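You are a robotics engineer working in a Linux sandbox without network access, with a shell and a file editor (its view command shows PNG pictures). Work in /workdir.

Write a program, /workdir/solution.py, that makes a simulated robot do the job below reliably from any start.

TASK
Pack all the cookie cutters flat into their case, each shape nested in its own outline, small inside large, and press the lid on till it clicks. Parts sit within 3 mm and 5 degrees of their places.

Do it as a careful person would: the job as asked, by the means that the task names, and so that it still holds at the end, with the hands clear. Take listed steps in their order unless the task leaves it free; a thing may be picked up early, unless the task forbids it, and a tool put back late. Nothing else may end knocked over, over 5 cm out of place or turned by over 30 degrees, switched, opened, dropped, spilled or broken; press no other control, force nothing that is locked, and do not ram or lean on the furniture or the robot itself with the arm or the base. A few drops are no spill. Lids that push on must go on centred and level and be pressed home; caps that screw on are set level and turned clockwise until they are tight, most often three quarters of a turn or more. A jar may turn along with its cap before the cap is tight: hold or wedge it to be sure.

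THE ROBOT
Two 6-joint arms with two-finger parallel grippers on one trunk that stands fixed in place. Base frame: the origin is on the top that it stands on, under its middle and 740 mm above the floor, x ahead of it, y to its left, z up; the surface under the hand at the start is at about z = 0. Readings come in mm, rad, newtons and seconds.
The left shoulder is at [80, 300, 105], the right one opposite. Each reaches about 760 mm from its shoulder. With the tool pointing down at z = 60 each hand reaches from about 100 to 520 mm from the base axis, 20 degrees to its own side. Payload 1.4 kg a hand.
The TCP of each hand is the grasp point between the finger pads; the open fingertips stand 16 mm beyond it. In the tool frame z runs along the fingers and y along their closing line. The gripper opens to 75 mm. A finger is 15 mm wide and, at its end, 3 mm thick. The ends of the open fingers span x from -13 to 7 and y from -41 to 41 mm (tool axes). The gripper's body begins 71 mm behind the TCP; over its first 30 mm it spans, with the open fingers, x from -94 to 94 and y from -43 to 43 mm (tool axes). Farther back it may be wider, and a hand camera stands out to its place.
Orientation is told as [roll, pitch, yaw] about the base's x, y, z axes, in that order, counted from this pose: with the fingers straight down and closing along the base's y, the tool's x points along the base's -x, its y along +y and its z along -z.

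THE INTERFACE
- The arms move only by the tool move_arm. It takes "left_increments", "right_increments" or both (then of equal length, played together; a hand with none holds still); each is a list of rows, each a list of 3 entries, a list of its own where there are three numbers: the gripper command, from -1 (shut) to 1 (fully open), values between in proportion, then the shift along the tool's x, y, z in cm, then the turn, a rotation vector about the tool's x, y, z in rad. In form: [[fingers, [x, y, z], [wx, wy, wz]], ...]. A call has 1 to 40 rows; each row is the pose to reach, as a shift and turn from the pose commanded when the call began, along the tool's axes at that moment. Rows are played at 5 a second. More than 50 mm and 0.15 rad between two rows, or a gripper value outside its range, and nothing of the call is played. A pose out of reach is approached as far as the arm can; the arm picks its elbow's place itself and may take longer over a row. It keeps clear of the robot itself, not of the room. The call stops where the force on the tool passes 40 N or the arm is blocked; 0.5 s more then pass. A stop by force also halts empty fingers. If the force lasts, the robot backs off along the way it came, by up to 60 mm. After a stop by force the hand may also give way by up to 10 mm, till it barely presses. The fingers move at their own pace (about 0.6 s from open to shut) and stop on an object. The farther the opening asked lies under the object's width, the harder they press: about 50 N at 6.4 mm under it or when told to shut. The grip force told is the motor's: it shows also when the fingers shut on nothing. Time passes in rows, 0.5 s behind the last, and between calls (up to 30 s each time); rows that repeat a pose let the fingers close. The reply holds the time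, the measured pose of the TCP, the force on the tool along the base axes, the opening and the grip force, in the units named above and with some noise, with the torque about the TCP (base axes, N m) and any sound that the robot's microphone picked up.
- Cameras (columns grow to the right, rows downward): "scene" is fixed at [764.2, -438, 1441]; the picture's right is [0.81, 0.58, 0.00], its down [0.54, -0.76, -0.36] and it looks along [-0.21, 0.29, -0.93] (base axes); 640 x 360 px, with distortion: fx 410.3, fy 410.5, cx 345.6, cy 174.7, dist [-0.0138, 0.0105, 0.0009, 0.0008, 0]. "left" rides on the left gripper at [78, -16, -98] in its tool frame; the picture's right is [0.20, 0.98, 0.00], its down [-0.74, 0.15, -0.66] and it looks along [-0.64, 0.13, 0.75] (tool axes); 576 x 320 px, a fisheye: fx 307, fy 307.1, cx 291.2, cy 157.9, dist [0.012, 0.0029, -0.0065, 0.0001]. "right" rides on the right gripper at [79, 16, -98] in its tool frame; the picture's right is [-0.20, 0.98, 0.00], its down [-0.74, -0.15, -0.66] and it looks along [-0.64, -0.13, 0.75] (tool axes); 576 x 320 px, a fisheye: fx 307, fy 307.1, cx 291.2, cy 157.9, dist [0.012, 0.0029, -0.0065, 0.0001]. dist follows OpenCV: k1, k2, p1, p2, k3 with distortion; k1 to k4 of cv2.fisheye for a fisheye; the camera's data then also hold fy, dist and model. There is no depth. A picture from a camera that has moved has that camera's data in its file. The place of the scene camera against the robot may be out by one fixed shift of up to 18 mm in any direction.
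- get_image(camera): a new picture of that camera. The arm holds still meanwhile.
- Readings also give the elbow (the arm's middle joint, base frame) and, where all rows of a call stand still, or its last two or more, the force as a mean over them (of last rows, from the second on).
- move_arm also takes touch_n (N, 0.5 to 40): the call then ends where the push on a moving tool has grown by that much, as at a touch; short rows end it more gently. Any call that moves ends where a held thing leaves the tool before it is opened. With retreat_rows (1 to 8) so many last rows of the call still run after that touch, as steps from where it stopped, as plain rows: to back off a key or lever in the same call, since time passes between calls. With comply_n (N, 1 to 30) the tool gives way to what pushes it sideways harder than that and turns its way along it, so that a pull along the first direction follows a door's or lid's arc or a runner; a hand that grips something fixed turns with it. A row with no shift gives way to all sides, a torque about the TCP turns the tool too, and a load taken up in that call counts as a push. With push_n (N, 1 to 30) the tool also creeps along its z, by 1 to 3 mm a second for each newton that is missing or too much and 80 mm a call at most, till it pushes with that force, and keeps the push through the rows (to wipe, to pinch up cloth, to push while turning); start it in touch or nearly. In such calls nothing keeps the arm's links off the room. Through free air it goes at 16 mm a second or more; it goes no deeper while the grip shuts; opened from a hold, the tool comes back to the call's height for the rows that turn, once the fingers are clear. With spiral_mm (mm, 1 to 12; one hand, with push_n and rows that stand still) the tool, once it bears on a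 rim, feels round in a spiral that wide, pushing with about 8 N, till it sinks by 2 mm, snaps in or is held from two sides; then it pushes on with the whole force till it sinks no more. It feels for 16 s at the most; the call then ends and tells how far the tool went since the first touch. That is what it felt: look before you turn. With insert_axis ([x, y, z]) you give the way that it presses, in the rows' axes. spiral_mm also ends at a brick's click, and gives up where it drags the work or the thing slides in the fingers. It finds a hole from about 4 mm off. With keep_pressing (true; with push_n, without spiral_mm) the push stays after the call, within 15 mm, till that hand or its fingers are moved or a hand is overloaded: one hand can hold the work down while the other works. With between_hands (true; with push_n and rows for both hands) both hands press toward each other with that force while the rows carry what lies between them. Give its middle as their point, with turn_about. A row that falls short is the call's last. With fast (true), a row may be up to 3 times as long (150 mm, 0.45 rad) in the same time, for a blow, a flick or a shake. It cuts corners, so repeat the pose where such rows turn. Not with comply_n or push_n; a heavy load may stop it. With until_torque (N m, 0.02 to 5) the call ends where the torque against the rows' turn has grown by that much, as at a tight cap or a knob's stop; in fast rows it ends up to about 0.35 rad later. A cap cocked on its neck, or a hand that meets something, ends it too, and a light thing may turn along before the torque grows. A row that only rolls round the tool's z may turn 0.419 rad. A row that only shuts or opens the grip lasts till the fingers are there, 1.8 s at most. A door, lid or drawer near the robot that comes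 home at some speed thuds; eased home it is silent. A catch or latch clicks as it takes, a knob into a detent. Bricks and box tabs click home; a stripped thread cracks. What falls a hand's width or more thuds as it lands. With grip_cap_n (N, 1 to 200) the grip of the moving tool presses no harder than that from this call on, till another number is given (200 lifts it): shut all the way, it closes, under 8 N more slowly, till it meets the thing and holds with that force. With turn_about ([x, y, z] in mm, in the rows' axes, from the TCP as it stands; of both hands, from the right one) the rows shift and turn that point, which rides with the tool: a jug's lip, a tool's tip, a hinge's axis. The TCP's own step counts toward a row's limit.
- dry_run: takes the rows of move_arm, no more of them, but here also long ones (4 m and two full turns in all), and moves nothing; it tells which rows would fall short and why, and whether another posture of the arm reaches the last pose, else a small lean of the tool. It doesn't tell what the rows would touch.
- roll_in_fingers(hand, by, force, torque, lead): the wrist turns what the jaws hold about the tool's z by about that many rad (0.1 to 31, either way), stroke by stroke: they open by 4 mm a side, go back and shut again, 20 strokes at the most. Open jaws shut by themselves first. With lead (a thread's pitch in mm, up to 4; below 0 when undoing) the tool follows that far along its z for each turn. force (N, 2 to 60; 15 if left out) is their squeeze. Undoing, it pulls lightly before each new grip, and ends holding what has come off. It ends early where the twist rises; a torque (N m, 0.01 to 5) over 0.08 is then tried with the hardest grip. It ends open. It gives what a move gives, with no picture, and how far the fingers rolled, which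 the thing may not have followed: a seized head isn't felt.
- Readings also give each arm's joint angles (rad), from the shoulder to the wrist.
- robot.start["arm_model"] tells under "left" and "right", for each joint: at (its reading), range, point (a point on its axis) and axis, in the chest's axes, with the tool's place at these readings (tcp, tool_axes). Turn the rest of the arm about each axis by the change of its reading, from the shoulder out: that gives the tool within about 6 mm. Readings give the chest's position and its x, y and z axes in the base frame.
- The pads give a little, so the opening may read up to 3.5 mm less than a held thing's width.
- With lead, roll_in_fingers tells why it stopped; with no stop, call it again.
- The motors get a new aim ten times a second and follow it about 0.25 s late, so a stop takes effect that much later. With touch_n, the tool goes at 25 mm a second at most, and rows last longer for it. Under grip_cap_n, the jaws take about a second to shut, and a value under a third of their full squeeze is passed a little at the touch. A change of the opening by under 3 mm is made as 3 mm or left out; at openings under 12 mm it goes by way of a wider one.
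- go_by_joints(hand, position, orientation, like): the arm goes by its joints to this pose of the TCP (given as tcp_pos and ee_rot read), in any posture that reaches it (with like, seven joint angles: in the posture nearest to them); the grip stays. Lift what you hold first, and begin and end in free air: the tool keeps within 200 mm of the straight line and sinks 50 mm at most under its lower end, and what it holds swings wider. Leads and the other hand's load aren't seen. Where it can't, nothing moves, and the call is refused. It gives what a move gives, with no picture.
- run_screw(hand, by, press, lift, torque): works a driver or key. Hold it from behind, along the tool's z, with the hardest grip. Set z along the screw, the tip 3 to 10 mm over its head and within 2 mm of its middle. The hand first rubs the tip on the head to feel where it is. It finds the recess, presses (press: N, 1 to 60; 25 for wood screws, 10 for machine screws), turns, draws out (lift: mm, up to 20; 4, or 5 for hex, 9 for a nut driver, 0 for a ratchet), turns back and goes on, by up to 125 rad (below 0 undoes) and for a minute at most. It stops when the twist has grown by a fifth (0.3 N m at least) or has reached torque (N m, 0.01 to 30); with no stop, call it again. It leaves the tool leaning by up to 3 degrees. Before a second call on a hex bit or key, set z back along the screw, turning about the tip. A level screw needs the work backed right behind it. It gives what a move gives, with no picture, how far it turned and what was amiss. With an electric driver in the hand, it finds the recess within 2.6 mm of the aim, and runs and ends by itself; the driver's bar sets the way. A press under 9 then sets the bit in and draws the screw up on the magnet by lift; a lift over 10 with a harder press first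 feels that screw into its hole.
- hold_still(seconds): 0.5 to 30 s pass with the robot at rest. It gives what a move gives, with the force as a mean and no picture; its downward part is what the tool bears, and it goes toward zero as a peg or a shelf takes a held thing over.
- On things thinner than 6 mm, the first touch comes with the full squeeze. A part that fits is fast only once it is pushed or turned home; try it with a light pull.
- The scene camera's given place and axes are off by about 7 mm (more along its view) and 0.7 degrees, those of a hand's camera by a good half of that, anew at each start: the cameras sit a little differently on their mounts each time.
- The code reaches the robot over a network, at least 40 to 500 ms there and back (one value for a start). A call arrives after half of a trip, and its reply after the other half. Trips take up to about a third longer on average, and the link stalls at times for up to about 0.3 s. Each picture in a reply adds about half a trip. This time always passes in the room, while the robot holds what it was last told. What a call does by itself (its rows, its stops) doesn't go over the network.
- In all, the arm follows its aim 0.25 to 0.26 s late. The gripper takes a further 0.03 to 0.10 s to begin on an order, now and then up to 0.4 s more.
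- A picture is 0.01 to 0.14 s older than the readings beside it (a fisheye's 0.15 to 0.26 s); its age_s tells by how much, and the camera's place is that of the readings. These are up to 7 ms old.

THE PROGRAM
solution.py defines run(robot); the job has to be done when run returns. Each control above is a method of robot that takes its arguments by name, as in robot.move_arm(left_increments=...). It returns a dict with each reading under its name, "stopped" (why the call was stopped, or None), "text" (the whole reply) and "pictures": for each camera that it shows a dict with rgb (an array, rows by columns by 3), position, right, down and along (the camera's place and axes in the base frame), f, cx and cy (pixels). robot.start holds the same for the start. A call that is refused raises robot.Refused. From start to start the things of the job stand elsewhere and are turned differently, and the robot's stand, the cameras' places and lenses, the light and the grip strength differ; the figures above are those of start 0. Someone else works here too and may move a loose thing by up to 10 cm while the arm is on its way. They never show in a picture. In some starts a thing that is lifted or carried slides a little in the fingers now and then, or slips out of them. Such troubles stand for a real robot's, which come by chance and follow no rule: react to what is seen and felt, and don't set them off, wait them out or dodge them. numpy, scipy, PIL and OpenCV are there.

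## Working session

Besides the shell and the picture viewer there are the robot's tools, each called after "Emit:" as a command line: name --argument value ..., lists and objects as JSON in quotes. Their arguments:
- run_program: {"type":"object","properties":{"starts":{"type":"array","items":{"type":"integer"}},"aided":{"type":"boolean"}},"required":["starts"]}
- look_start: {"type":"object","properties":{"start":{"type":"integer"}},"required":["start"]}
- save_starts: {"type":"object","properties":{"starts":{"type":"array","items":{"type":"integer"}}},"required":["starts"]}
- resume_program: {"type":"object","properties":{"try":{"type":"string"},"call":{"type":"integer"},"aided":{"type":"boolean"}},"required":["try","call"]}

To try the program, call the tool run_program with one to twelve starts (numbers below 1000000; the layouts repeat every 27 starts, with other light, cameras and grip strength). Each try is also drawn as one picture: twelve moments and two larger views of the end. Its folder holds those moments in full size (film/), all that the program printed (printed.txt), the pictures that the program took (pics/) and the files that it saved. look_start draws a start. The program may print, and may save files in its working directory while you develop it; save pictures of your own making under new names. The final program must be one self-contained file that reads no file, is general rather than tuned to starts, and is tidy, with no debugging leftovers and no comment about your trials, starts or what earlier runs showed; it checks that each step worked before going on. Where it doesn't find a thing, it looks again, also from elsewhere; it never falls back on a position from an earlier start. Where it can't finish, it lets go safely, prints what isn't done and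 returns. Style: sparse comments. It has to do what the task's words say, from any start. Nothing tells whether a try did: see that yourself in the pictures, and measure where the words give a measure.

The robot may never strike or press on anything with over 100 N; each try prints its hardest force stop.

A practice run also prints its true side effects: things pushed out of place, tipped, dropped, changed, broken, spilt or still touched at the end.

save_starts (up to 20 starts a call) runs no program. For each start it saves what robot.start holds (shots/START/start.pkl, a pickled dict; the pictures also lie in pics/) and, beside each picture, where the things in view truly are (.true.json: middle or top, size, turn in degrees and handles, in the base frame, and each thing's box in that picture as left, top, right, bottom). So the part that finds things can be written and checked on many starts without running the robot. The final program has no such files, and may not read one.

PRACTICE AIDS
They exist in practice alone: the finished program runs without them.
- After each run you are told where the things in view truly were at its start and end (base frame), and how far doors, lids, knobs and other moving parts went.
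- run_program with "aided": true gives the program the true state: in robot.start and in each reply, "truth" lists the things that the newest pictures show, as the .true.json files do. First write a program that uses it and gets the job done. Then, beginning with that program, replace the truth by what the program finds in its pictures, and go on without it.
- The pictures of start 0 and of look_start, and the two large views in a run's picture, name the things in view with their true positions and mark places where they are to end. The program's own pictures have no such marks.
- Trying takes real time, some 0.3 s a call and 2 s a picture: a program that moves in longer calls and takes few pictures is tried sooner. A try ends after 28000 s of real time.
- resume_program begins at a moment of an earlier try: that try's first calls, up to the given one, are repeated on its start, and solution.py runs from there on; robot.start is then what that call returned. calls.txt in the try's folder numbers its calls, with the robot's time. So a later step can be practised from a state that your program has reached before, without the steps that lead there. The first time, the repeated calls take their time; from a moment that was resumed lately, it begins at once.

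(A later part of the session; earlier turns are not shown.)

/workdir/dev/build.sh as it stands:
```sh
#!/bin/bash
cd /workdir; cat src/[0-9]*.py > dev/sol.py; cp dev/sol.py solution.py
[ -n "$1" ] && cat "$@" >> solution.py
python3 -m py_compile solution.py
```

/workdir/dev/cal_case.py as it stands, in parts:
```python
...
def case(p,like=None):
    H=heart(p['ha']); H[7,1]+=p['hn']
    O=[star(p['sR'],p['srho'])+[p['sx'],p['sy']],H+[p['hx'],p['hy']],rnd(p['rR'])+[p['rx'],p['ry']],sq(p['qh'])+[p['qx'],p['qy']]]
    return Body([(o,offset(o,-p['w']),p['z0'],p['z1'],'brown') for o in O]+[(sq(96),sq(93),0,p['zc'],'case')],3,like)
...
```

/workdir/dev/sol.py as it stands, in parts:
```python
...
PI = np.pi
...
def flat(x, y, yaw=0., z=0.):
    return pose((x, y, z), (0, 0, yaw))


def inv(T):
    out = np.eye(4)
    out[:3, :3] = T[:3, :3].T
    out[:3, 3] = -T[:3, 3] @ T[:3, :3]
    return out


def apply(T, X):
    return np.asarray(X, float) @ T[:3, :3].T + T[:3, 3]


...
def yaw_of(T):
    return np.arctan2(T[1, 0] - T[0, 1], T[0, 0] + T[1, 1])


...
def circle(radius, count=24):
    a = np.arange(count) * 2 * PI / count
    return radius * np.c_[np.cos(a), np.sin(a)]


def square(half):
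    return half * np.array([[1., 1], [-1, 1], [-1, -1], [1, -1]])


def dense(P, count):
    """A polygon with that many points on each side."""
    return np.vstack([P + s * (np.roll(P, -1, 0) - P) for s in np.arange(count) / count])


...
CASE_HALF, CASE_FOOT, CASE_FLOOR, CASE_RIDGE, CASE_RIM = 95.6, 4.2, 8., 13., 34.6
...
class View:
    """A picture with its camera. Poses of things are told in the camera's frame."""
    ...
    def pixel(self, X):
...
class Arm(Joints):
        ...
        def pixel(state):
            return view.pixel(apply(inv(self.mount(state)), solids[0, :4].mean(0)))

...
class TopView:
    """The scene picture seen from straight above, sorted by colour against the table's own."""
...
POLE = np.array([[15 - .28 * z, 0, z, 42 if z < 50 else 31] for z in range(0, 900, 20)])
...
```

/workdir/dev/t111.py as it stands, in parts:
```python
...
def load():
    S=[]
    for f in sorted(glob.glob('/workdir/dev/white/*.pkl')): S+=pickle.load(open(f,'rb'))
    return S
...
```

Emit:
run_program --starts '[406,407,408,409,410,412,413,414,415,416,417,419]'

```text
start 406: the program ran to its end; ended at 1160 s after 808 calls; force stops 0; side effects: none; picture: runs/073_start406/film.png
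truly, at the start (base frame, mm): large star cutter middle [333.0, 143.0, 11.0], turned -175.0 degrees; medium star cutter middle [150.0, -246.0, 11.0], turned 8.0 degrees; small star cutter middle [125.0, -415.0, 11.0], turned -58.0 degrees; large heart cutter middle [268.0, -680.0, 11.0], turned 15.0 degrees; medium heart cutter middle [624.0, -148.0, 11.0], turned -97.0 degrees; small heart cutter middle [341.0, -460.0, 11.0], turned -67.0 degrees; large round cutter middle [188.0, -510.0, 11.0], turned -88.0 degrees; medium round cutter middle [461.0, -118.0, 11.0], turned -171.0 degrees; small round cutter middle [283.0, -583.0, 11.0], turned 151.0 degrees; tiny round cutter middle [118.0, -170.0, 11.0], turned 55.0 degrees; large square cutter middle [404.0, -645.0, 11.0], turned 8.0 degrees; medium square cutter middle [271.0, -39.0, 11.0], turned 57.0 degrees; small square cutter middle [399.0, 60.0, 11.0], turned 58.0 degrees; cutter case lid middle [590.0, -389.0, 21.0], turned 24.0 degrees; cookie cutter case middle [320.0, -300.0, 18.0], turned -90.0 degrees
truly, at the end (base frame, mm): large star cutter middle [366.0, -257.0, 19.0], turned -161.0 degrees; medium heart cutter middle [366.0, -346.0, 19.0], turned -90.0 degrees; medium round cutter middle [275.0, -254.0, 19.0], turned 112.0 degrees; small square cutter middle [275.0, -344.0, 19.0], turned -89.0 degrees; cutter case lid middle [320.0, -300.0, 48.0], turned 0.0 degrees
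Trying again: the lid did not settle on the case.
Trying again: the lid did not settle on the case.
The cutters are packed and the lid has clicked shut.

start 407: the program ran to its end; ended at 1157 s after 915 calls; force stops 0; side effects: none; picture: runs/073_start407/film.png
truly, at the start (base frame, mm): large star cutter middle [250.0, 119.0, 11.0], turned -176.0 degrees; medium star cutter middle [527.0, 11.0, 11.0], turned -171.0 degrees; small star cutter middle [562.0, -84.0, 11.0], turned -107.0 degrees; large heart cutter middle [358.0, -500.0, 11.0], turned -63.0 degrees; medium heart cutter middle [327.0, 0.0, 11.0], turned -99.0 degrees; small heart cutter middle [349.0, -369.0, 11.0], turned 28.0 degrees; large round cutter middle [699.0, -522.0, 11.0], turned 41.0 degrees; medium round cutter middle [218.0, -321.0, 11.0], turned 50.0 degrees; small round cutter middle [497.0, -611.0, 11.0], turned -85.0 degrees; tiny round cutter middle [243.0, -214.0, 11.0], turned 21.0 degrees; large square cutter middle [526.0, -408.0, 11.0], turned 173.0 degrees; medium square cutter middle [208.0, -66.0, 11.0], turned -147.0 degrees; small square cutter middle [434.0, 27.0, 11.0], turned -71.0 degrees; cutter case lid middle [742.0, -263.0, 21.0], turned 69.0 degrees; cookie cutter case middle [438.0, -198.0, 18.0], turned -45.0 degrees
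truly, at the end (base frame, mm): large star cutter middle [441.0, -136.0, 19.0], turned -117.0 degrees; medium star cutter middle [439.0, -132.0, 19.0], turned 27.0 degrees; small star cutter middle [438.0, -135.0, 19.0], turned 99.0 degrees; medium heart cutter middle [503.0, -198.0, 19.0], turned -45.0 degrees; small square cutter middle [440.0, -262.0, 19.0], turned -45.0 degrees; cutter case lid middle [438.0, -198.0, 48.0], turned 45.0 degrees; cookie cutter case middle [438.0, -198.0, 18.0], turned -45.0 degrees
Trying again: the small star cutter is not on its seat.
The cutters are packed and the lid has clicked shut.

start 408: the program ran to its end; ended at 1073 s after 860 calls; force stops 0; side effects: none; picture: runs/073_start408/film.png
truly, at the start (base frame, mm): large star cutter middle [362.0, 130.0, 11.0], turned 155.0 degrees; medium star cutter middle [127.0, -39.0, 11.0], turned -95.0 degrees; small star cutter middle [327.0, -364.0, 11.0], turned 94.0 degrees; large heart cutter middle [425.0, -616.0, 11.0], turned -151.0 degrees; medium heart cutter middle [245.0, -151.0, 11.0], turned -132.0 degrees; small heart cutter middle [498.0, -462.0, 11.0], turned -113.0 degrees; large round cutter middle [788.0, -521.0, 11.0], turned 0.0 degrees; medium round cutter middle [206.0, -248.0, 11.0], turned -38.0 degrees; small round cutter middle [753.0, -373.0, 11.0], turned -32.0 degrees; tiny round cutter middle [228.0, -63.0, 11.0], turned -61.0 degrees; large square cutter middle [278.0, -294.0, 11.0], turned 119.0 degrees; medium square cutter middle [425.0, 10.0, 11.0], turned -146.0 degrees; small square cutter middle [485.0, -52.0, 11.0], turned -9.0 degrees; cutter case lid middle [807.0, -121.0, 21.0], turned 89.0 degrees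; cookie cutter case middle [438.0, -198.0, 18.0], turned -45.0 degrees
truly, at the end (base frame, mm): large star cutter middle [435.0, -135.0, 19.0], turned 99.0 degrees; small round cutter middle [375.0, -198.0, 19.0], turned -70.0 degrees; medium square cutter middle [439.0, -262.0, 19.0], turned -135.0 degrees; small square cutter middle [439.0, -262.0, 19.0], turned -135.0 degrees; cutter case lid middle [438.0, -198.0, 48.0], turned 45.0 degrees; cookie cutter case middle [438.0, -198.0, 18.0], turned -45.0 degrees
Trying again: the small heart cutter is not on its seat.
Trying again: the medium heart cutter is not on its seat.
Trying again: the fingers missed the lid.
The cutters are packed and the lid has clicked shut.

start 409: the program ran to its end; ended at 1116 s after 752 calls; force stops 0; side effects: none; picture: runs/073_start409/film.png
truly, at the start (base frame, mm): large star cutter middle [240.0, 155.0, 11.0], turned 57.0 degrees; medium star cutter middle [317.0, -90.0, 11.0], turned -100.0 degrees; small star cutter middle [160.0, -113.0, 11.0], turned 60.0 degrees; large heart cutter middle [386.0, -583.0, 11.0], turned 50.0 degrees; medium heart cutter middle [320.0, 37.0, 11.0], turned -115.0 degrees; small heart cutter middle [657.0, -461.0, 11.0], turned 0.0 degrees; large round cutter middle [467.0, -430.0, 11.0], turned -29.0 degrees; medium round cutter middle [210.0, 48.0, 11.0], turned -177.0 degrees; small round cutter middle [563.0, -486.0, 11.0], turned -153.0 degrees; tiny round cutter middle [216.0, -278.0, 11.0], turned 83.0 degrees; large square cutter middle [619.0, -305.0, 11.0], turned 127.0 degrees; medium square cutter middle [514.0, -60.0, 11.0], turned -156.0 degrees; small square cutter middle [578.0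, -30.0, 11.0], turned -30.0 degrees; cutter case lid middle [736.0, -189.0, 21.0], turned -134.0 degrees
truly, at the end (base frame, mm): large star cutter middle [437.0, -132.0, 19.0], turned 27.0 degrees; medium heart cutter middle [503.0, -198.0, 19.0], turned -44.0 degrees; large square cutter middle [439.0, -261.0, 19.0], turned 45.0 degrees; medium square cutter middle [439.0, -262.0, 19.0], turned 135.0 degrees; small square cutter middle [439.0, -262.0, 19.0], turned -135.0 degrees; cutter case lid middle [438.0, -198.0, 48.0], turned -45.0 degrees; cookie cutter case middle [438.0, -198.0, 18.0], turned -45.0 degrees
Trying again: the small heart cutter does not show in the fingers.
Trying again: the tiny round cutter is not on its seat.
The cutters are packed and the lid has clicked shut.

start 410: the program ran to its end; ended at 1082 s after 690 calls; force stops 0; side effects: none; picture: runs/073_start410/film.png
truly, at the start (base frame, mm): large star cutter middle [104.0, 96.0, 11.0], turned -38.0 degrees; medium star cutter middle [197.0, 108.0, 11.0], turned -48.0 degrees; small star cutter middle [428.0, 202.0, 11.0], turned -29.0 degrees; large heart cutter middle [293.0, -328.0, 11.0], turned 124.0 degrees; medium heart cutter middle [220.0, 12.0, 11.0], turned 4.0 degrees; small heart cutter middle [535.0, -23.0, 11.0], turned -62.0 degrees; large round cutter middle [380.0, -513.0, 11.0], turned 33.0 degrees; medium round cutter middle [214.0, -285.0, 11.0], turned -39.0 degrees; small round cutter middle [544.0, -289.0, 11.0], turned -28.0 degrees; tiny round cutter middle [146.0, -239.0, 11.0], turned -107.0 degrees; large square cutter middle [598.0, -428.0, 11.0], turned -106.0 degrees; medium square cutter middle [60.0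, -142.0, 11.0], turned 44.0 degrees; small square cutter middle [457.0, 77.0, 11.0], turned 118.0 degrees; cutter case lid middle [721.0, -90.0, 21.0], turned 75.0 degrees; cookie cutter case middle [368.0, -127.0, 18.0], turned -45.0 degrees
truly, at the end (base frame, mm): small star cutter middle [370.0, -63.0, 19.0], turned -45.0 degrees; small heart cutter middle [433.0, -127.0, 19.0], turned -45.0 degrees; small square cutter middle [368.0, -191.0, 19.0], turned 45.0 degrees; cutter case lid middle [368.0, -127.0, 48.0], turned 45.0 degrees; cookie cutter case middle [368.0, -127.0, 18.0], turned -45.0 degrees
Trying again: the medium heart cutter is not where it was.
The cutters are packed and the lid has clicked shut.

start 412: the program ran to its end; ended at 1142 s after 865 calls; force stops 0; side effects: none; picture: runs/073_start412/film.png
truly, at the start (base frame, mm): large star cutter middle [124.0, 43.0, 11.0], turned 100.0 degrees; medium star cutter middle [274.0, -283.0, 11.0], turned -117.0 degrees; small star cutter middle [112.0, -86.0, 11.0], turned -4.0 degrees; large heart cutter middle [520.0, -437.0, 11.0], turned -51.0 degrees; medium heart cutter middle [471.0, -11.0, 11.0], turned 13.0 degrees; small heart cutter middle [646.0, -621.0, 11.0], turned -39.0 degrees; large round cutter middle [709.0, -494.0, 11.0], turned -123.0 degrees; medium round cutter middle [214.0, -118.0, 11.0], turned -51.0 degrees; small round cutter middle [658.0, -323.0, 11.0], turned -21.0 degrees; tiny round cutter middle [252.0, -35.0, 11.0], turned -150.0 degrees; large square cutter middle [453.0, -648.0, 11.0], turned 103.0 degrees; medium square cutter middle [370.0, -46.0, 11.0], turned -72.0 degrees; small square cutter middle [181.0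, -244.0, 11.0], turned 94.0 degrees; cutter case lid middle [779.0, -188.0, 21.0], turned -32.0 degrees
truly, at the end (base frame, mm): medium heart cutter middle [505.0, -197.0, 19.0], turned -45.0 degrees; small round cutter middle [375.0, -198.0, 19.0], turned -130.0 degrees; medium square cutter middle [438.0, -261.0, 19.0], turned -135.0 degrees; cutter case lid middle [438.0, -198.0, 48.0], turned -45.0 degrees; cookie cutter case middle [438.0, -198.0, 18.0], turned -45.0 degrees
Trying again: the small heart cutter is not on its seat.
Trying again: the fingers missed the large heart cutter.
The cutters are packed and the lid has clicked shut.

start 413: the program ran to its end; ended at 1332 s after 906 calls; force stops 0; side effects: none; picture: runs/073_start413/film.png
truly, at the start (base frame, mm): large star cutter middle [347.0, -1.0, 11.0], turned 52.0 degrees; medium star cutter middle [262.0, -32.0, 11.0], turned 135.0 degrees; small star cutter middle [286.0, 76.0, 11.0], turned -178.0 degrees; large heart cutter middle [297.0, -387.0, 11.0], turned 46.0 degrees; medium heart cutter middle [174.0, 128.0, 11.0], turned 104.0 degrees; small heart cutter middle [453.0, -341.0, 11.0], turned -124.0 degrees; large round cutter middle [628.0, -424.0, 11.0], turned 51.0 degrees; medium round cutter middle [182.0, -357.0, 11.0], turned 153.0 degrees; small round cutter middle [755.0, -249.0, 11.0], turned 61.0 degrees; tiny round cutter middle [175.0, -92.0, 11.0], turned 44.0 degrees; large square cutter middle [551.0, -383.0, 11.0], turned -62.0 degrees; medium square cutter middle [150.0, -161.0, 11.0], turned 102.0 degrees; small square cutter middle [228.0, 38.0, 11.0], turned -168.0 degrees; cutter case lid middle [681.0, -60.0, 21.0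], turned -38.0 degrees; cookie cutter case middle [368.0, -198.0, 18.0], turned -45.0 degrees
truly, at the end (base frame, mm): large star cutter middle [460.0, -177.0, 19.0], turned -71.0 degrees; medium star cutter middle [458.0, -176.0, 19.0], turned 0.0 degrees; small star cutter middle [457.0, -180.0, 19.0], turned 145.0 degrees; large heart cutter middle [485.0, -262.0, 19.0], turned -71.0 degrees; medium heart cutter middle [487.0, -262.0, 19.0], turned -70.0 degrees; small heart cutter middle [488.0, -263.0, 19.0], turned -70.0 degrees; large round cutter middle [371.0, -207.0, 19.0], turned -23.0 degrees; medium round cutter middle [372.0, -206.0, 19.0], turned 170.0 degrees; small round cutter middle [373.0, -206.0, 19.0], turned -8.0 degrees; tiny round cutter middle [372.0, -206.0, 19.0], turned -25.0 degrees; large square cutter middle [399.0, -291.0, 19.0], turned -161.0 degrees; medium square cutter middle [401.0, -292.0, 19.0], turned 19.0 degrees; small square cutter middle [401.0, -292.0, 19.0], turned 108.0 degrees; cutter case lid middle [413.0, -581.0, 21.0], turned -89.0 degrees; cookie cutter case middle [429.0, -234.0, 18.0], turned -71.0 degrees
Trying again: the lid does not show in the fingers.
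Trying again: the lid does not show in the fingers.
Trying again: the case is not where it was.
Trying again: the case is not where it was.
Trying again: the case is not where it was.
Trying again: the case is not where it was.
Trying again: the case is not where it was.
Trying again: the case is not where it was.
Trying again: the case is not where it was.
Trying again: the case is not where it was.
Trying again: the case is not where it was.
Not done, as the case is not where it was. Not packed: none. The lid is not on.

start 414: the program ran to its end; ended at 840 s after 733 calls; force stops 0; side effects: none; picture: runs/073_start414/film.png
truly, at the start (base frame, mm): large star cutter middle [321.0, 134.0, 11.0], turned 132.0 degrees; medium star cutter middle [534.0, -68.0, 11.0], turned -42.0 degrees; small star cutter middle [456.0, 47.0, 11.0], turned -157.0 degrees; large heart cutter middle [627.0, -295.0, 11.0], turned 97.0 degrees; medium heart cutter middle [230.0, 87.0, 11.0], turned -33.0 degrees; small heart cutter middle [619.0, -426.0, 11.0], turned 91.0 degrees; large round cutter middle [257.0, -387.0, 11.0], turned 57.0 degrees; medium round cutter middle [291.0, -57.0, 11.0], turned 53.0 degrees; small round cutter middle [656.0, -57.0, 11.0], turned 11.0 degrees; tiny round cutter middle [179.0, -18.0, 11.0], turned -69.0 degrees; large square cutter middle [227.0, -286.0, 11.0], turned -104.0 degrees; medium square cutter middle [240.0, -116.0, 11.0], turned -95.0 degrees; small square cutter middle [101.0, 101.0, 11.0], turned -162.0 degrees; cutter case lid middle [789.0, -202.0, 21.0], turned -37.0 degrees; cookie cutter case middle [403.0, -163.0, 18.0], turned -45.0 degrees
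truly, at the end (base frame, mm): large star cutter middle [399.0, -100.0, 19.0], turned 100.0 degrees; medium star cutter middle [405.0, -97.0, 19.0], turned -45.0 degrees; small star cutter middle [401.0, -99.0, 19.0], turned 99.0 degrees; small round cutter middle [339.0, -163.0, 19.0], turned -25.0 degrees; cutter case lid middle [403.0, -163.0, 48.0], turned -45.0 degrees; cookie cutter case middle [403.0, -163.0, 18.0], turned -45.0 degrees
The cutters are packed and the lid has clicked shut.

start 415: the program ran to its end; ended at 1212 s after 913 calls; force stops 0; side effects: none; picture: runs/073_start415/film.png
truly, at the start (base frame, mm): large star cutter middle [237.0, 108.0, 11.0], turned -69.0 degrees; medium star cutter middle [253.0, -218.0, 11.0], turned -123.0 degrees; small star cutter middle [430.0, 23.0, 11.0], turned -77.0 degrees; large heart cutter middle [543.0, -349.0, 11.0], turned -152.0 degrees; medium heart cutter middle [513.0, -69.0, 11.0], turned 150.0 degrees; small heart cutter middle [566.0, 0.0, 11.0], turned 61.0 degrees; large round cutter middle [734.0, -546.0, 11.0], turned 82.0 degrees; medium round cutter middle [299.0, -389.0, 11.0], turned 68.0 degrees; small round cutter middle [435.0, -495.0, 11.0], turned 180.0 degrees; tiny round cutter middle [302.0, -92.0, 11.0], turned 95.0 degrees; large square cutter middle [363.0, -335.0, 11.0], turned 63.0 degrees; medium square cutter middle [143.0, -267.0, 11.0], turned 49.0 degrees; small square cutter middle [373.0, -12.0, 11.0], turned -151.0 degrees; cutter case lid middle [791.0, -276.0, 21.0], turned 71.0 degrees; cookie cutter case middle [438.0, -198.0, 18.0], turned -45.0 degrees
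truly, at the end (base frame, mm): large star cutter middle [441.0, -136.0, 19.0], turned -118.0 degrees; small star cutter middle [441.0, -135.0, 19.0], turned -116.0 degrees; medium heart cutter middle [503.0, -197.0, 19.0], turned -45.0 degrees; small heart cutter middle [504.0, -197.0, 19.0], turned -45.0 degrees; small square cutter middle [440.0, -262.0, 19.0], turned 135.0 degrees; cutter case lid middle [438.0, -198.0, 48.0], turned 45.0 degrees; cookie cutter case middle [438.0, -198.0, 18.0], turned -45.0 degrees
Trying again: there is no clear way to the small heart cutter.
Trying again: the fingers missed the small heart cutter.
Trying again: the small heart cutter is not where it was.
The cutters are packed and the lid has clicked shut.

start 416: the program ran to its end; ended at 801 s after 699 calls; force stops 0; side effects: none; picture: runs/073_start416/film.png
truly, at the start (base frame, mm): large star cutter middle [286.0, -135.0, 11.0], turned 78.0 degrees; medium star cutter middle [464.0, -5.0, 11.0], turned 52.0 degrees; small star cutter middle [333.0, -317.0, 11.0], turned -15.0 degrees; large heart cutter middle [438.0, -568.0, 11.0], turned 149.0 degrees; medium heart cutter middle [305.0, -10.0, 11.0], turned 41.0 degrees; small heart cutter middle [535.0, -356.0, 11.0], turned -33.0 degrees; large round cutter middle [375.0, -432.0, 11.0], turned -51.0 degrees; medium round cutter middle [183.0, 113.0, 11.0], turned -87.0 degrees; small round cutter middle [602.0, -572.0, 11.0], turned 81.0 degrees; tiny round cutter middle [142.0, -172.0, 11.0], turned 82.0 degrees; large square cutter middle [762.0, -436.0, 11.0], turned 13.0 degrees; medium square cutter middle [171.0, -239.0, 11.0], turned -49.0 degrees; small square cutter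 middle [198.0, -73.0, 11.0], turned -29.0 degrees; cutter case lid middle [781.0, -172.0, 21.0], turned -168.0 degrees; cookie cutter case middle [438.0, -198.0, 18.0], turned -45.0 degrees
truly, at the end (base frame, mm): medium star cutter middle [437.0, -132.0, 19.0], turned 27.0 degrees; large square cutter middle [438.0, -261.0, 19.0], turned -135.0 degrees; cutter case lid middle [438.0, -198.0, 48.0], turned 135.0 degrees; cookie cutter case middle [438.0, -198.0, 18.0], turned -45.0 degrees
The cutters are packed and the lid has clicked shut.

start 417: the program ran to its end; ended at 787 s after 670 calls; force stops 0; side effects: none; picture: runs/073_start417/film.png
truly, at the start (base frame, mm): large star cutter middle [79.0, 87.0, 11.0], turned 55.0 degrees; medium star cutter middle [258.0, -111.0, 11.0], turned 136.0 degrees; small star cutter middle [325.0, -291.0, 11.0], turned 30.0 degrees; large heart cutter middle [557.0, -379.0, 11.0], turned -95.0 degrees; medium heart cutter middle [358.0, 10.0, 11.0], turned 119.0 degrees; small heart cutter middle [255.0, -262.0, 11.0], turned 175.0 degrees; large round cutter middle [660.0, -302.0, 11.0], turned 62.0 degrees; medium round cutter middle [388.0, 137.0, 11.0], turned 54.0 degrees; small round cutter middle [276.0, -344.0, 11.0], turned -43.0 degrees; tiny round cutter middle [252.0, 64.0, 11.0], turned -25.0 degrees; large square cutter middle [554.0, -38.0, 11.0], turned 83.0 degrees; medium square cutter middle [148.0, -106.0, 11.0], turned 109.0 degrees; small square cutter middle [481.0, 102.0, 11.0], turned -112.0 degrees; cutter case lid middle [798.0, -156.0, 21.0], turned 43.0 degrees; cookie cutter case middle [438.0, -198.0, 18.0], turned -45.0 degrees
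truly, at the end (base frame, mm): medium heart cutter middle [503.0, -197.0, 19.0], turned -45.0 degrees; large round cutter middle [374.0, -199.0, 19.0], turned 15.0 degrees; medium round cutter middle [375.0, -198.0, 19.0], turned 69.0 degrees; tiny round cutter middle [375.0, -198.0, 19.0], turned -74.0 degrees; large square cutter middle [437.0, -262.0, 19.0], turned 46.0 degrees; small square cutter middle [439.0, -262.0, 19.0], turned 136.0 degrees; cutter case lid middle [438.0, -198.0, 48.0], turned -45.0 degrees; cookie cutter case middle [438.0, -198.0, 18.0], turned -45.0 degrees
The cutters are packed and the lid has clicked shut.

start 419: the program ran to its end; ended at 989 s after 922 calls; force stops 0; side effects: none; picture: runs/073_start419/film.png
truly, at the start (base frame, mm): large star cutter middle [23.0, -130.0, 11.0], turned 24.0 degrees; medium star cutter middle [253.0, 25.0, 11.0], turned -2.0 degrees; small star cutter middle [125.0, -120.0, 11.0], turned 118.0 degrees; large heart cutter middle [422.0, -499.0, 11.0], turned -161.0 degrees; medium heart cutter middle [424.0, 93.0, 11.0], turned -132.0 degrees; small heart cutter middle [426.0, -311.0, 11.0], turned 41.0 degrees; large round cutter middle [261.0, -302.0, 11.0], turned -58.0 degrees; medium round cutter middle [219.0, -223.0, 11.0], turned -126.0 degrees; small round cutter middle [609.0, 64.0, 11.0], turned 50.0 degrees; tiny round cutter middle [168.0, -21.0, 11.0], turned 29.0 degrees; large square cutter middle [485.0, -20.0, 11.0], turned -44.0 degrees; medium square cutter middle [159.0, 207.0, 11.0], turned -133.0 degrees; small square cutter middle [105.0, 73.0, 11.0], turned -147.0 degrees; cutter case lid middle [685.0, -235.0, 21.0], turned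 -131.0 degrees; cookie cutter case middle [368.0, -127.0, 18.0], turned -45.0 degrees
truly, at the end (base frame, mm): medium heart cutter middle [432.0, -127.0, 19.0], turned -45.0 degrees; small round cutter middle [305.0, -127.0, 19.0], turned -4.0 degrees; large square cutter middle [367.0, -191.0, 19.0], turned -135.0 degrees; cutter case lid middle [368.0, -127.0, 48.0], turned -135.0 degrees; cookie cutter case middle [368.0, -127.0, 18.0], turned -45.0 degrees
Trying again: the small heart cutter is not where it was.
Trying again: the small heart cutter is not on its seat.
The cutters are packed and the lid has clicked shut.
```

```bash
cd /workdir; ls runs/073_start413 | head; ls runs/073_start413/pics | wc -l; ls runs/073_start413/pics | grep png | tail -120 | tr '\n' ' '; wc -l runs/073_start413/calls.txt; tail -5 runs/073_start413/calls.txt | cut -c1-200
```

```text
calls.txt
film
film.png
pics
printed.txt
solution.py
512
491_right.png 493_right.png 496_right.png 501_right.png 504_right.png 507_right.png 508_scene.png 512_right.png 516_right.png 518_right.png 521_right.png 525_right.png 532_right.png 536_right.png 539_right.png 542_right.png 545_right.png 552_right.png 555_right.png 556_scene.png 560_right.png 564_right.png 566_right.png 573_right.png 577_right.png 581_scene.png 585_right.png 587_right.png 593_right.png 597_right.png 601_right.png 605_right.png 610_right.png 613_right.png 615_right.png 622_right.png 625_right.png 626_scene.png 631_right.png 635_right.png 637_right.png 641_right.png 645_right.png 649_right.png 651_right.png 655_right.png 658_right.png 662_right.png 669_right.png 672_right.png 673_scene.png 677_right.png 681_right.png 685_right.png 689_right.png 693_right.png 697_right.png 699_right.png 718_right.png 722_right.png 724_right.png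 728_right.png 733_right.png 735_right.png 737_scene.png 741_right.png 743_right.png 745_scene.png 747_right.png 752_scene.png 756_right.png 763_right.png 767_right.png 769_right.png 775_right.png 779_right.png 784_right.png 786_right.png 791_scene.png 795_right.png 799_right.png 801_right.png 806_scene.png 810_right.png 814_right.png 816_right.png 822_scene.png 826_right.png 833_right.png 837_right.png 839_right.png 844_right.png 848_right.png 852_right.png 854_right.png 860_scene.png 864_right.png 868_right.png 870_right.png 875_scene.png 879_right.png 883_right.png 885_right.png 889_scene.png 893_right.png 900_right.png 904_right.png 906_right.png 910_right.png 914_right.png 918_right.png 920_right.png 925_scene.png 929_right.png 933_right.png 935_right.png 940_scene.png 944_right.png 948_right.png 953_right.png 906 runs/073_start413/calls.txt
902 1322.5 s get_image
903 1325.9 s move_arm
904 1327.9 s move_arm
905 1330.9 s move_arm
906 1332.3 s move_arm
```

View /workdir/runs/073_start413/film.png

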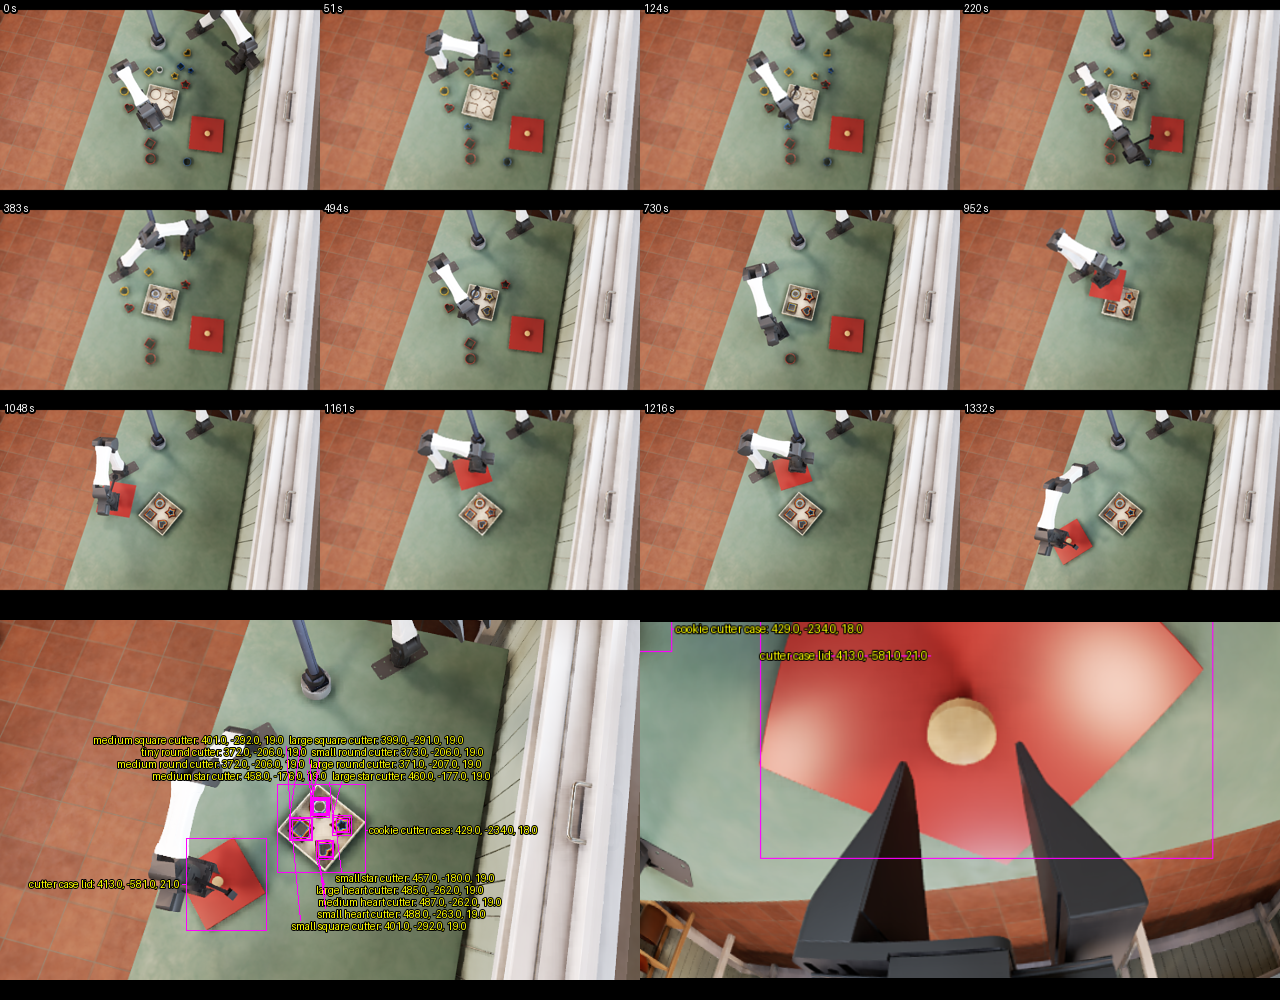

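```bash
cd /workdir; cat > dev/sheet.py <<'E'
import sys,cv2,numpy as np,glob
d=sys.argv[1]; out=sys.argv[2]; ims=[]
for n in sys.argv[3:]:
    f=glob.glob(f'{d}/pics/{n}_*.png')[0]; im=cv2.resize(cv2.imread(f),(432,240)); cv2.putText(im,n,(4,18),0,.6,(0,255,255),2); ims.append(im)
while len(ims)%3: ims.append(ims[0]*0)
cv2.imwrite(out,np.vstack([np.hstack(ims[k:k+3]) for k in range(0,len(ims),3)]))
E
python3 dev/sheet.py runs/073_start413 pics/s413.png 718 722 724 728 733 735 737 741 743 745 747 752 756 763 767; python3 - <<'E'
import json,glob
for n in (718,722,724,728,733,735,741,743,747,756,763):
    j=json.load(open(glob.glob(f'/workdir/runs/073_start413/pics/{n}_right.json')[0])); print(n,[round(v) for v in j['position']],[round(v,2) for v in j['along']], j.get('time_s'))
E
sed -n 676,720p runs/073_start413/calls.txt | cut -c1-100 | tr '\n' ';'
```

```text
718 [342, 66, 210] [-0.48, 0.51, -0.71] None
722 [202, 44, 138] [0.47, 0.75, -0.48] None
724 [203, 47, 110] [0.45, 0.71, -0.54] None
728 [201, 40, 149] [0.47, 0.74, -0.48] None
733 [205, -104, 167] [0.18, -0.83, -0.53] None
735 [205, -104, 168] [0.18, -0.83, -0.53] None
741 [196, -108, 164] [0.13, -0.84, -0.53] None
743 [196, -108, 164] [0.13, -0.84, -0.53] None
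747 [195, -109, 166] [0.13, -0.84, -0.53] None
756 [347, -483, 146] [0.68, -0.48, -0.56] None
763 [336, -607, 210] [0.59, 0.4, -0.7] None
676 940.1 s get_image;677 941.8 s move_arm;678 943.5 s move_arm;679 945.6 s move_arm;680 945.9 s get_image;681 946.5 s dry_run;682 952.1 s move_arm;683 953.1 s go_by_joints;684 953.4 s get_image;685 956.7 s move_arm;686 957.0 s get_image;687 958.9 s move_arm;688 959.2 s get_image;689 960.5 s dry_run;690 962.1 s move_arm;691 963.2 s go_by_joints;692 963.5 s get_image;693 966.7 s move_arm;694 967.0 s get_image;695 968.9 s move_arm;696 969.2 s get_image;697 973.0 s move_arm;698 973.4 s get_image;699 974.2 s dry_run;700 979.8 s move_arm;701 980.9 s move_arm;702 981.9 s go_by_joints;703 982.1 s get_image;704 983.9 s dry_run;705 988.9 s move_arm;706 990.0 s go_by_joints;707 990.3 s get_image;708 994.0 s move_arm;709 996.5 s move_arm;710 998.9 s move_arm;711 999.4 s dry_run;712 1004.5 s move_arm;713 1005.6 s go_by_joints;714 1005.9 s get_image;715 1007.3 s dry_run;716 1012.9 s move_arm;717 1013.9 s go_by_joints;718 1014.1 s get_image;719 1016.6 s move_arm;720 1016.9 s get_image;
```

View /workdir/pics/s413.png

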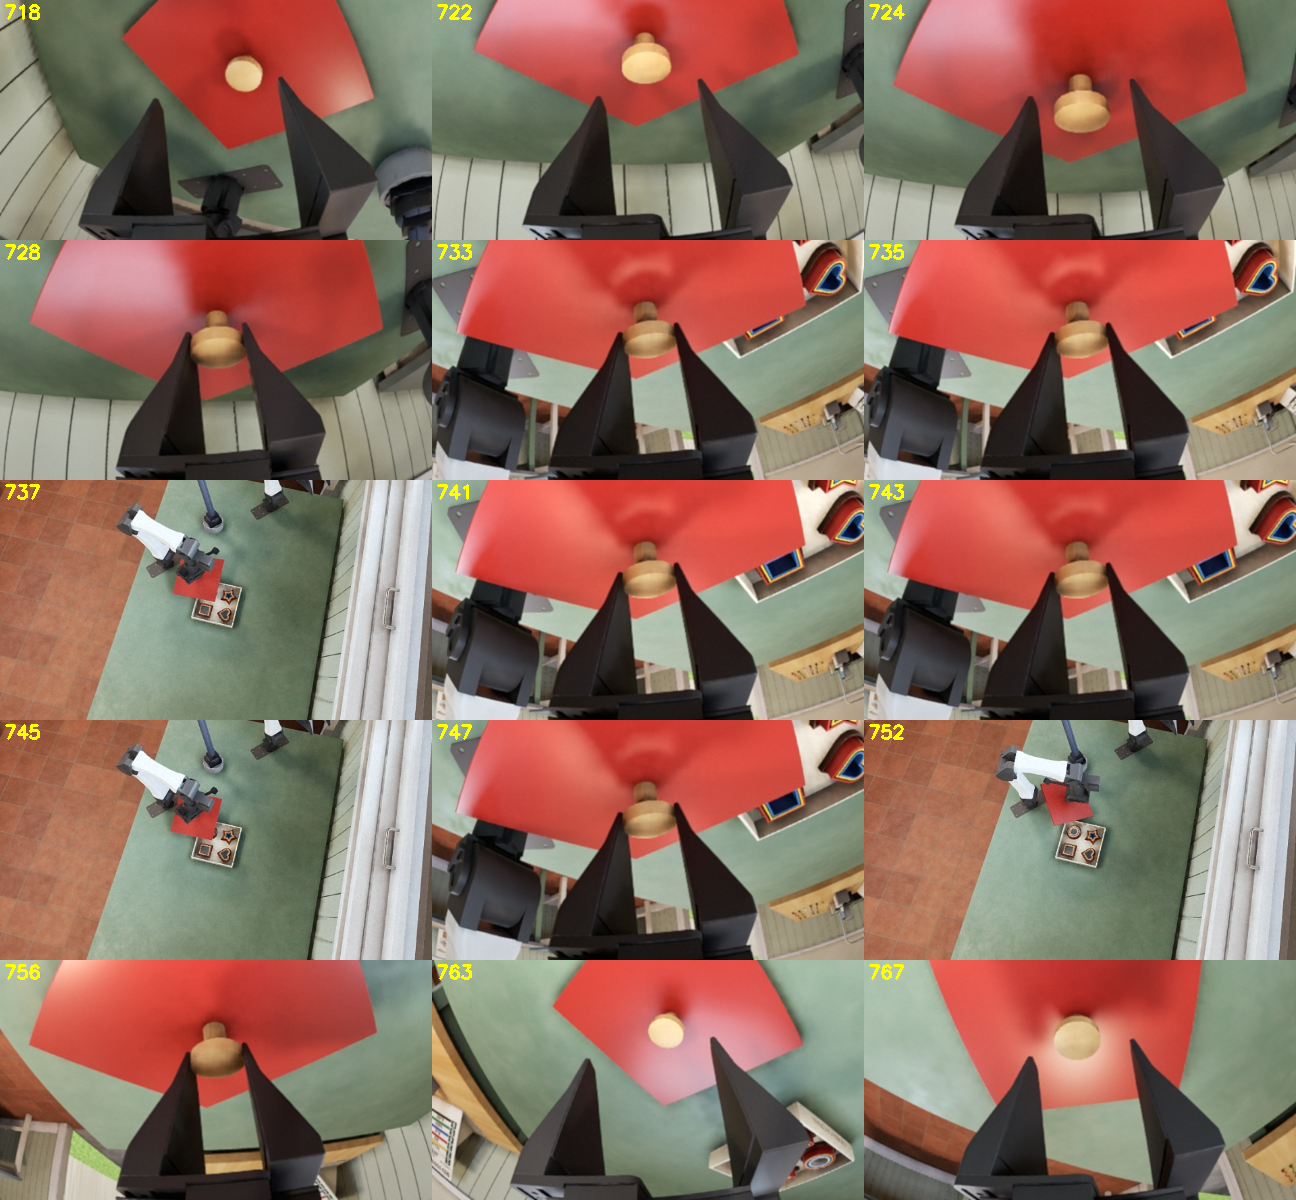

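```bash
cd /workdir; python3 dev/sheet.py runs/073_start413 pics/s413b.png 769 775 779 784 786 791 795 799 801 806 810 814; python3 - <<'E'
import json,glob
for n in (767,769,775,779,784,786,795,799,801,810,814):
    j=json.load(open(glob.glob(f'/workdir/runs/073_start413/pics/{n}_right.json')[0])); print(n,[round(v) for v in j['position']],[round(v,2) for v in j['along']])
E
sed -n 720,760p runs/073_start413/calls.txt | cut -c1-100 | tr '\n' ';'; grep -n "def lid_seats" -B1 -A14 src/62_plan.py; grep -n "def knob_grips" -A22 src/62_plan.py
```

```text
767 [433, -456, 168] [-0.02, -0.68, -0.73]
769 [435, -459, 133] [-0.07, -0.65, -0.76]
775 [427, -455, 179] [0.0, -0.69, -0.72]
779 [270, 52, 185] [0.43, -0.5, -0.75]
784 [216, -302, 186] [0.42, -0.5, -0.75]
786 [216, -302, 185] [0.42, -0.5, -0.75]
795 [274, 52, 183] [0.43, -0.5, -0.75]
799 [217, -302, 186] [0.42, -0.5, -0.75]
801 [217, -302, 185] [0.42, -0.5, -0.75]
810 [278, 50, 183] [0.43, -0.51, -0.75]
814 [144, -130, 190] [0.49, -0.47, -0.73]
720 1016.9 s get_image;721 1018.5 s move_arm;722 1019.9 s move_arm;723 1021.4 s move_arm;724 1022.7 s move_arm;725 1024.8 s move_arm;726 1025.1 s get_image;727 1025.6 s dry_run;728 1030.1 s move_arm;729 1031.1 s go_by_joints;730 1031.4 s get_image;731 1033.1 s dry_run;732 1036.9 s move_arm;733 1037.9 s go_by_joints;734 1038.3 s get_image;735 1042.6 s move_arm;736 1042.8 s get_image;737 1044.6 s move_arm;738 1044.9 s dry_run;739 1046.5 s move_arm;740 1047.6 s go_by_joints;741 1047.9 s get_image;742 1049.1 s dry_run;743 1053.0 s move_arm;744 1054.0 s go_by_joints;745 1054.3 s get_image;746 1056.1 s dry_run;747 1060.1 s move_arm;748 1061.1 s go_by_joints;749 1061.4 s get_image;750 1065.8 s move_arm;751 1066.1 s get_image;752 1067.9 s move_arm;753 1068.2 s dry_run;754 1072.8 s move_arm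;755 1073.8 s go_by_joints;756 1074.2 s get_image;757 1075.5 s dry_run;758 1080.2 s move_arm;759 1081.2 s go_by_joints;760 1081.5 s get_image;476-
477:    def lid_seats(self, tool):
478-        """The costs of putting the lid on in each of its four turns, with the tool at that pose on the lid."""
479-        seats = [self.table.case @ flat(0, 0, k * PI / 2, CASE_RIM) @ tool for k in range(4)]
480-        return np.array([max(self.rate(raised(T, rise), 32) for rise in (-10, 22)) for T in seats])
481-
482-    def knob_grips(self, place):
483-        """Grips across the knob, the best first. Those that do not suit the case cost over 50."""
484-        swing, found = self.polar(place[:2, 3])[0] - yaw_of(place), []
485-        for roll, tilt in itertools.product(np.arange(-5, 6) * .3, (0, .15, .3, .42, .52, .62, .72, .8)):
486-            T = hand_pose(0, 0, KNOB_FOOT + 3, swing + roll, tilt) @ pose((0, 0, 8 - 4 * tilt))
487-            cost = self.rate(place @ T, 60, ['knob'], .07) + 4 * tilt + .3 * abs(roll)
488-            if cost < np.inf:
489-                cost += min(self.lid_seats(T).min() / 2, 50) if tilt < .36 else 50
490-            found.append(Grip(cost, inv(T), 2 * KNOB_RADIUS, 60))
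491-        return best_first(found)
482:    def knob_grips(self, place):
483-        """Grips across the knob, the best first. Those that do not suit the case cost over 50."""
484-        swing, found = self.polar(place[:2, 3])[0] - yaw_of(place), []
485-        for roll, tilt in itertools.product(np.arange(-5, 6) * .3, (0, .15, .3, .42, .52, .62, .72, .8)):
486-            T = hand_pose(0, 0, KNOB_FOOT + 3, swing + roll, tilt) @ pose((0, 0, 8 - 4 * tilt))
487-            cost = self.rate(place @ T, 60, ['knob'], .07) + 4 * tilt + .3 * abs(roll)
488-            if cost < np.inf:
489-                cost += min(self.lid_seats(T).min() / 2, 50) if tilt < .36 else 50
490-            found.append(Grip(cost, inv(T), 2 * KNOB_RADIUS, 60))
491-        return best_first(found)
492-
493-    def knob_pinches(self, place, firm):
494-        """Grips that slide in along the fingers, aslant over a far knob. The flatter they are, the less they hold."""
495-        swing, found = self.polar(place[:2, 3])[0] - yaw_of(place), []
496-        # cost, lean, roll, offset to the side, depth past the middle, width in the grip
497-        ways = ([(0, 1.05, .3, 0, 5, 32), (.7, 1.15, .5, 0, 5, 31), (3, 1.2, .65, 0, 5, 28), (5, 1.25, .8, 0, 5, 26),
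498-                 (8, 1.28, .95, 0, 5, 23)] if firm else
499-                [(0, 1.31, 1.1, 3, 5, 20), (2, 1.32, 1.3, 9, 1, 17), (6, 1.32, 1.3, 9, -3, 16),
500-                 (12, 1.32, PI / 2, 0, -7, 15), (17, 1.32, PI / 2, 0, -11, 15)])
501-        for (cost, tilt, roll, aside, depth, width), side, turn in itertools.product(ways, (-1, 1), (0, .12, .24)):
502-            T = (flat(0, 0, swing - side * turn, KNOB_FOOT + 4) @ pose((0, -side * aside, 0), (0, -tilt, 0))
503-                 @ DOWN @ flat(0, 0, side * roll, depth - 16))
504-            opening = np.interp(roll, (.95, PI / 2), (46, 26))
```

View /workdir/pics/s413b.png

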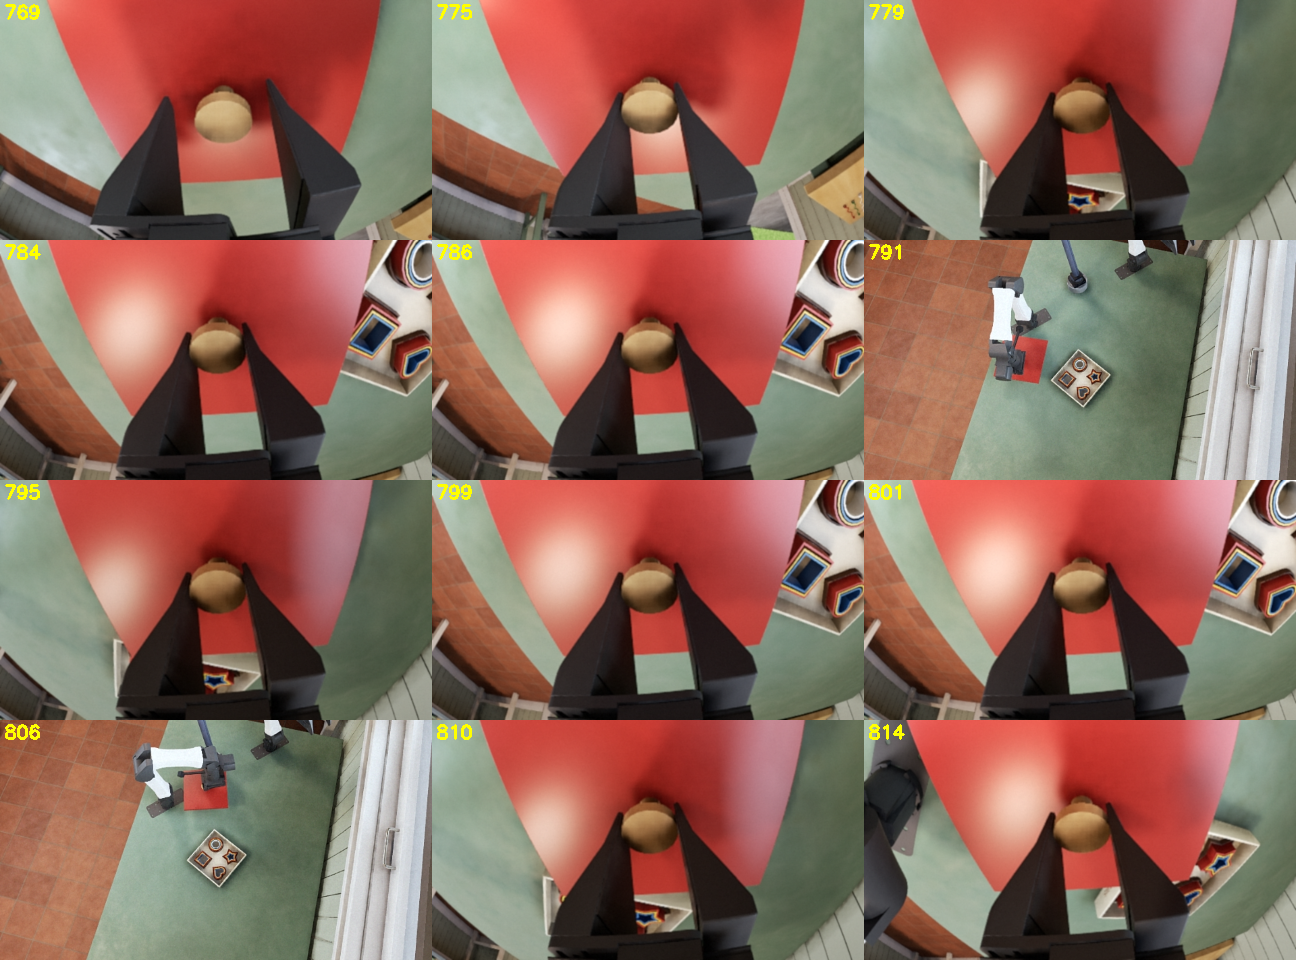

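```bash
cd /workdir/dev; ./build.sh; cat > t163.py <<'E'
import json,glob,pickle
from sol import *
d='/workdir/runs/073_start413/pics/'
def load(n):
    f=glob.glob(d+f'{n:03d}_*.json')[0]; j=json.load(open(f)); j['rgb']=cv2.imread(f[:-4]+'png')[...,::-1].copy(); return j
old,new=flat(368,-198,-PI/4),flat(429,-234,np.radians(-71))
ims=[]
for n in (747,763,779,784):
    j=load(n); v=View(j); im=j['rgb'][...,::-1].copy()
    for T,c in ((old,(255,0,0)),(new,(0,255,255))):
        X=apply(inv(v.told)@T,np.c_[dense(square(CASE_HALF),30),np.full(120,CASE_RIM)])
        for p in v.pixel(X): cv2.circle(im,tuple(int(x) for x in p),1,c,-1)
    ims.append(im)
cv2.imwrite('../pics/s413c.png',np.vstack([np.hstack(ims[:2]),np.hstack(ims[2:])]))
for n in (673,737,752,791,806,822,860):
    v=View(load(n)); t=TopView(v,v.told,POLE); print(n,t.case[0][:2,3],np.degrees(yaw_of(t.case[0])).round(),round(float(t.case[1]),2))
E
python3 t163.py
```

```text
673 [ -30. -195.] 23.0 0.58
737 [ -78. -228.] 45.0 0.7
752 [-117. -189.] 45.0 0.56
791 [ 399. -204.] 19.0 0.55
806 [ 399. -201.] 7.0 0.52
822 [ 390. -207.] 19.0 0.54
860 [-114. -192.] 45.0 0.56
```

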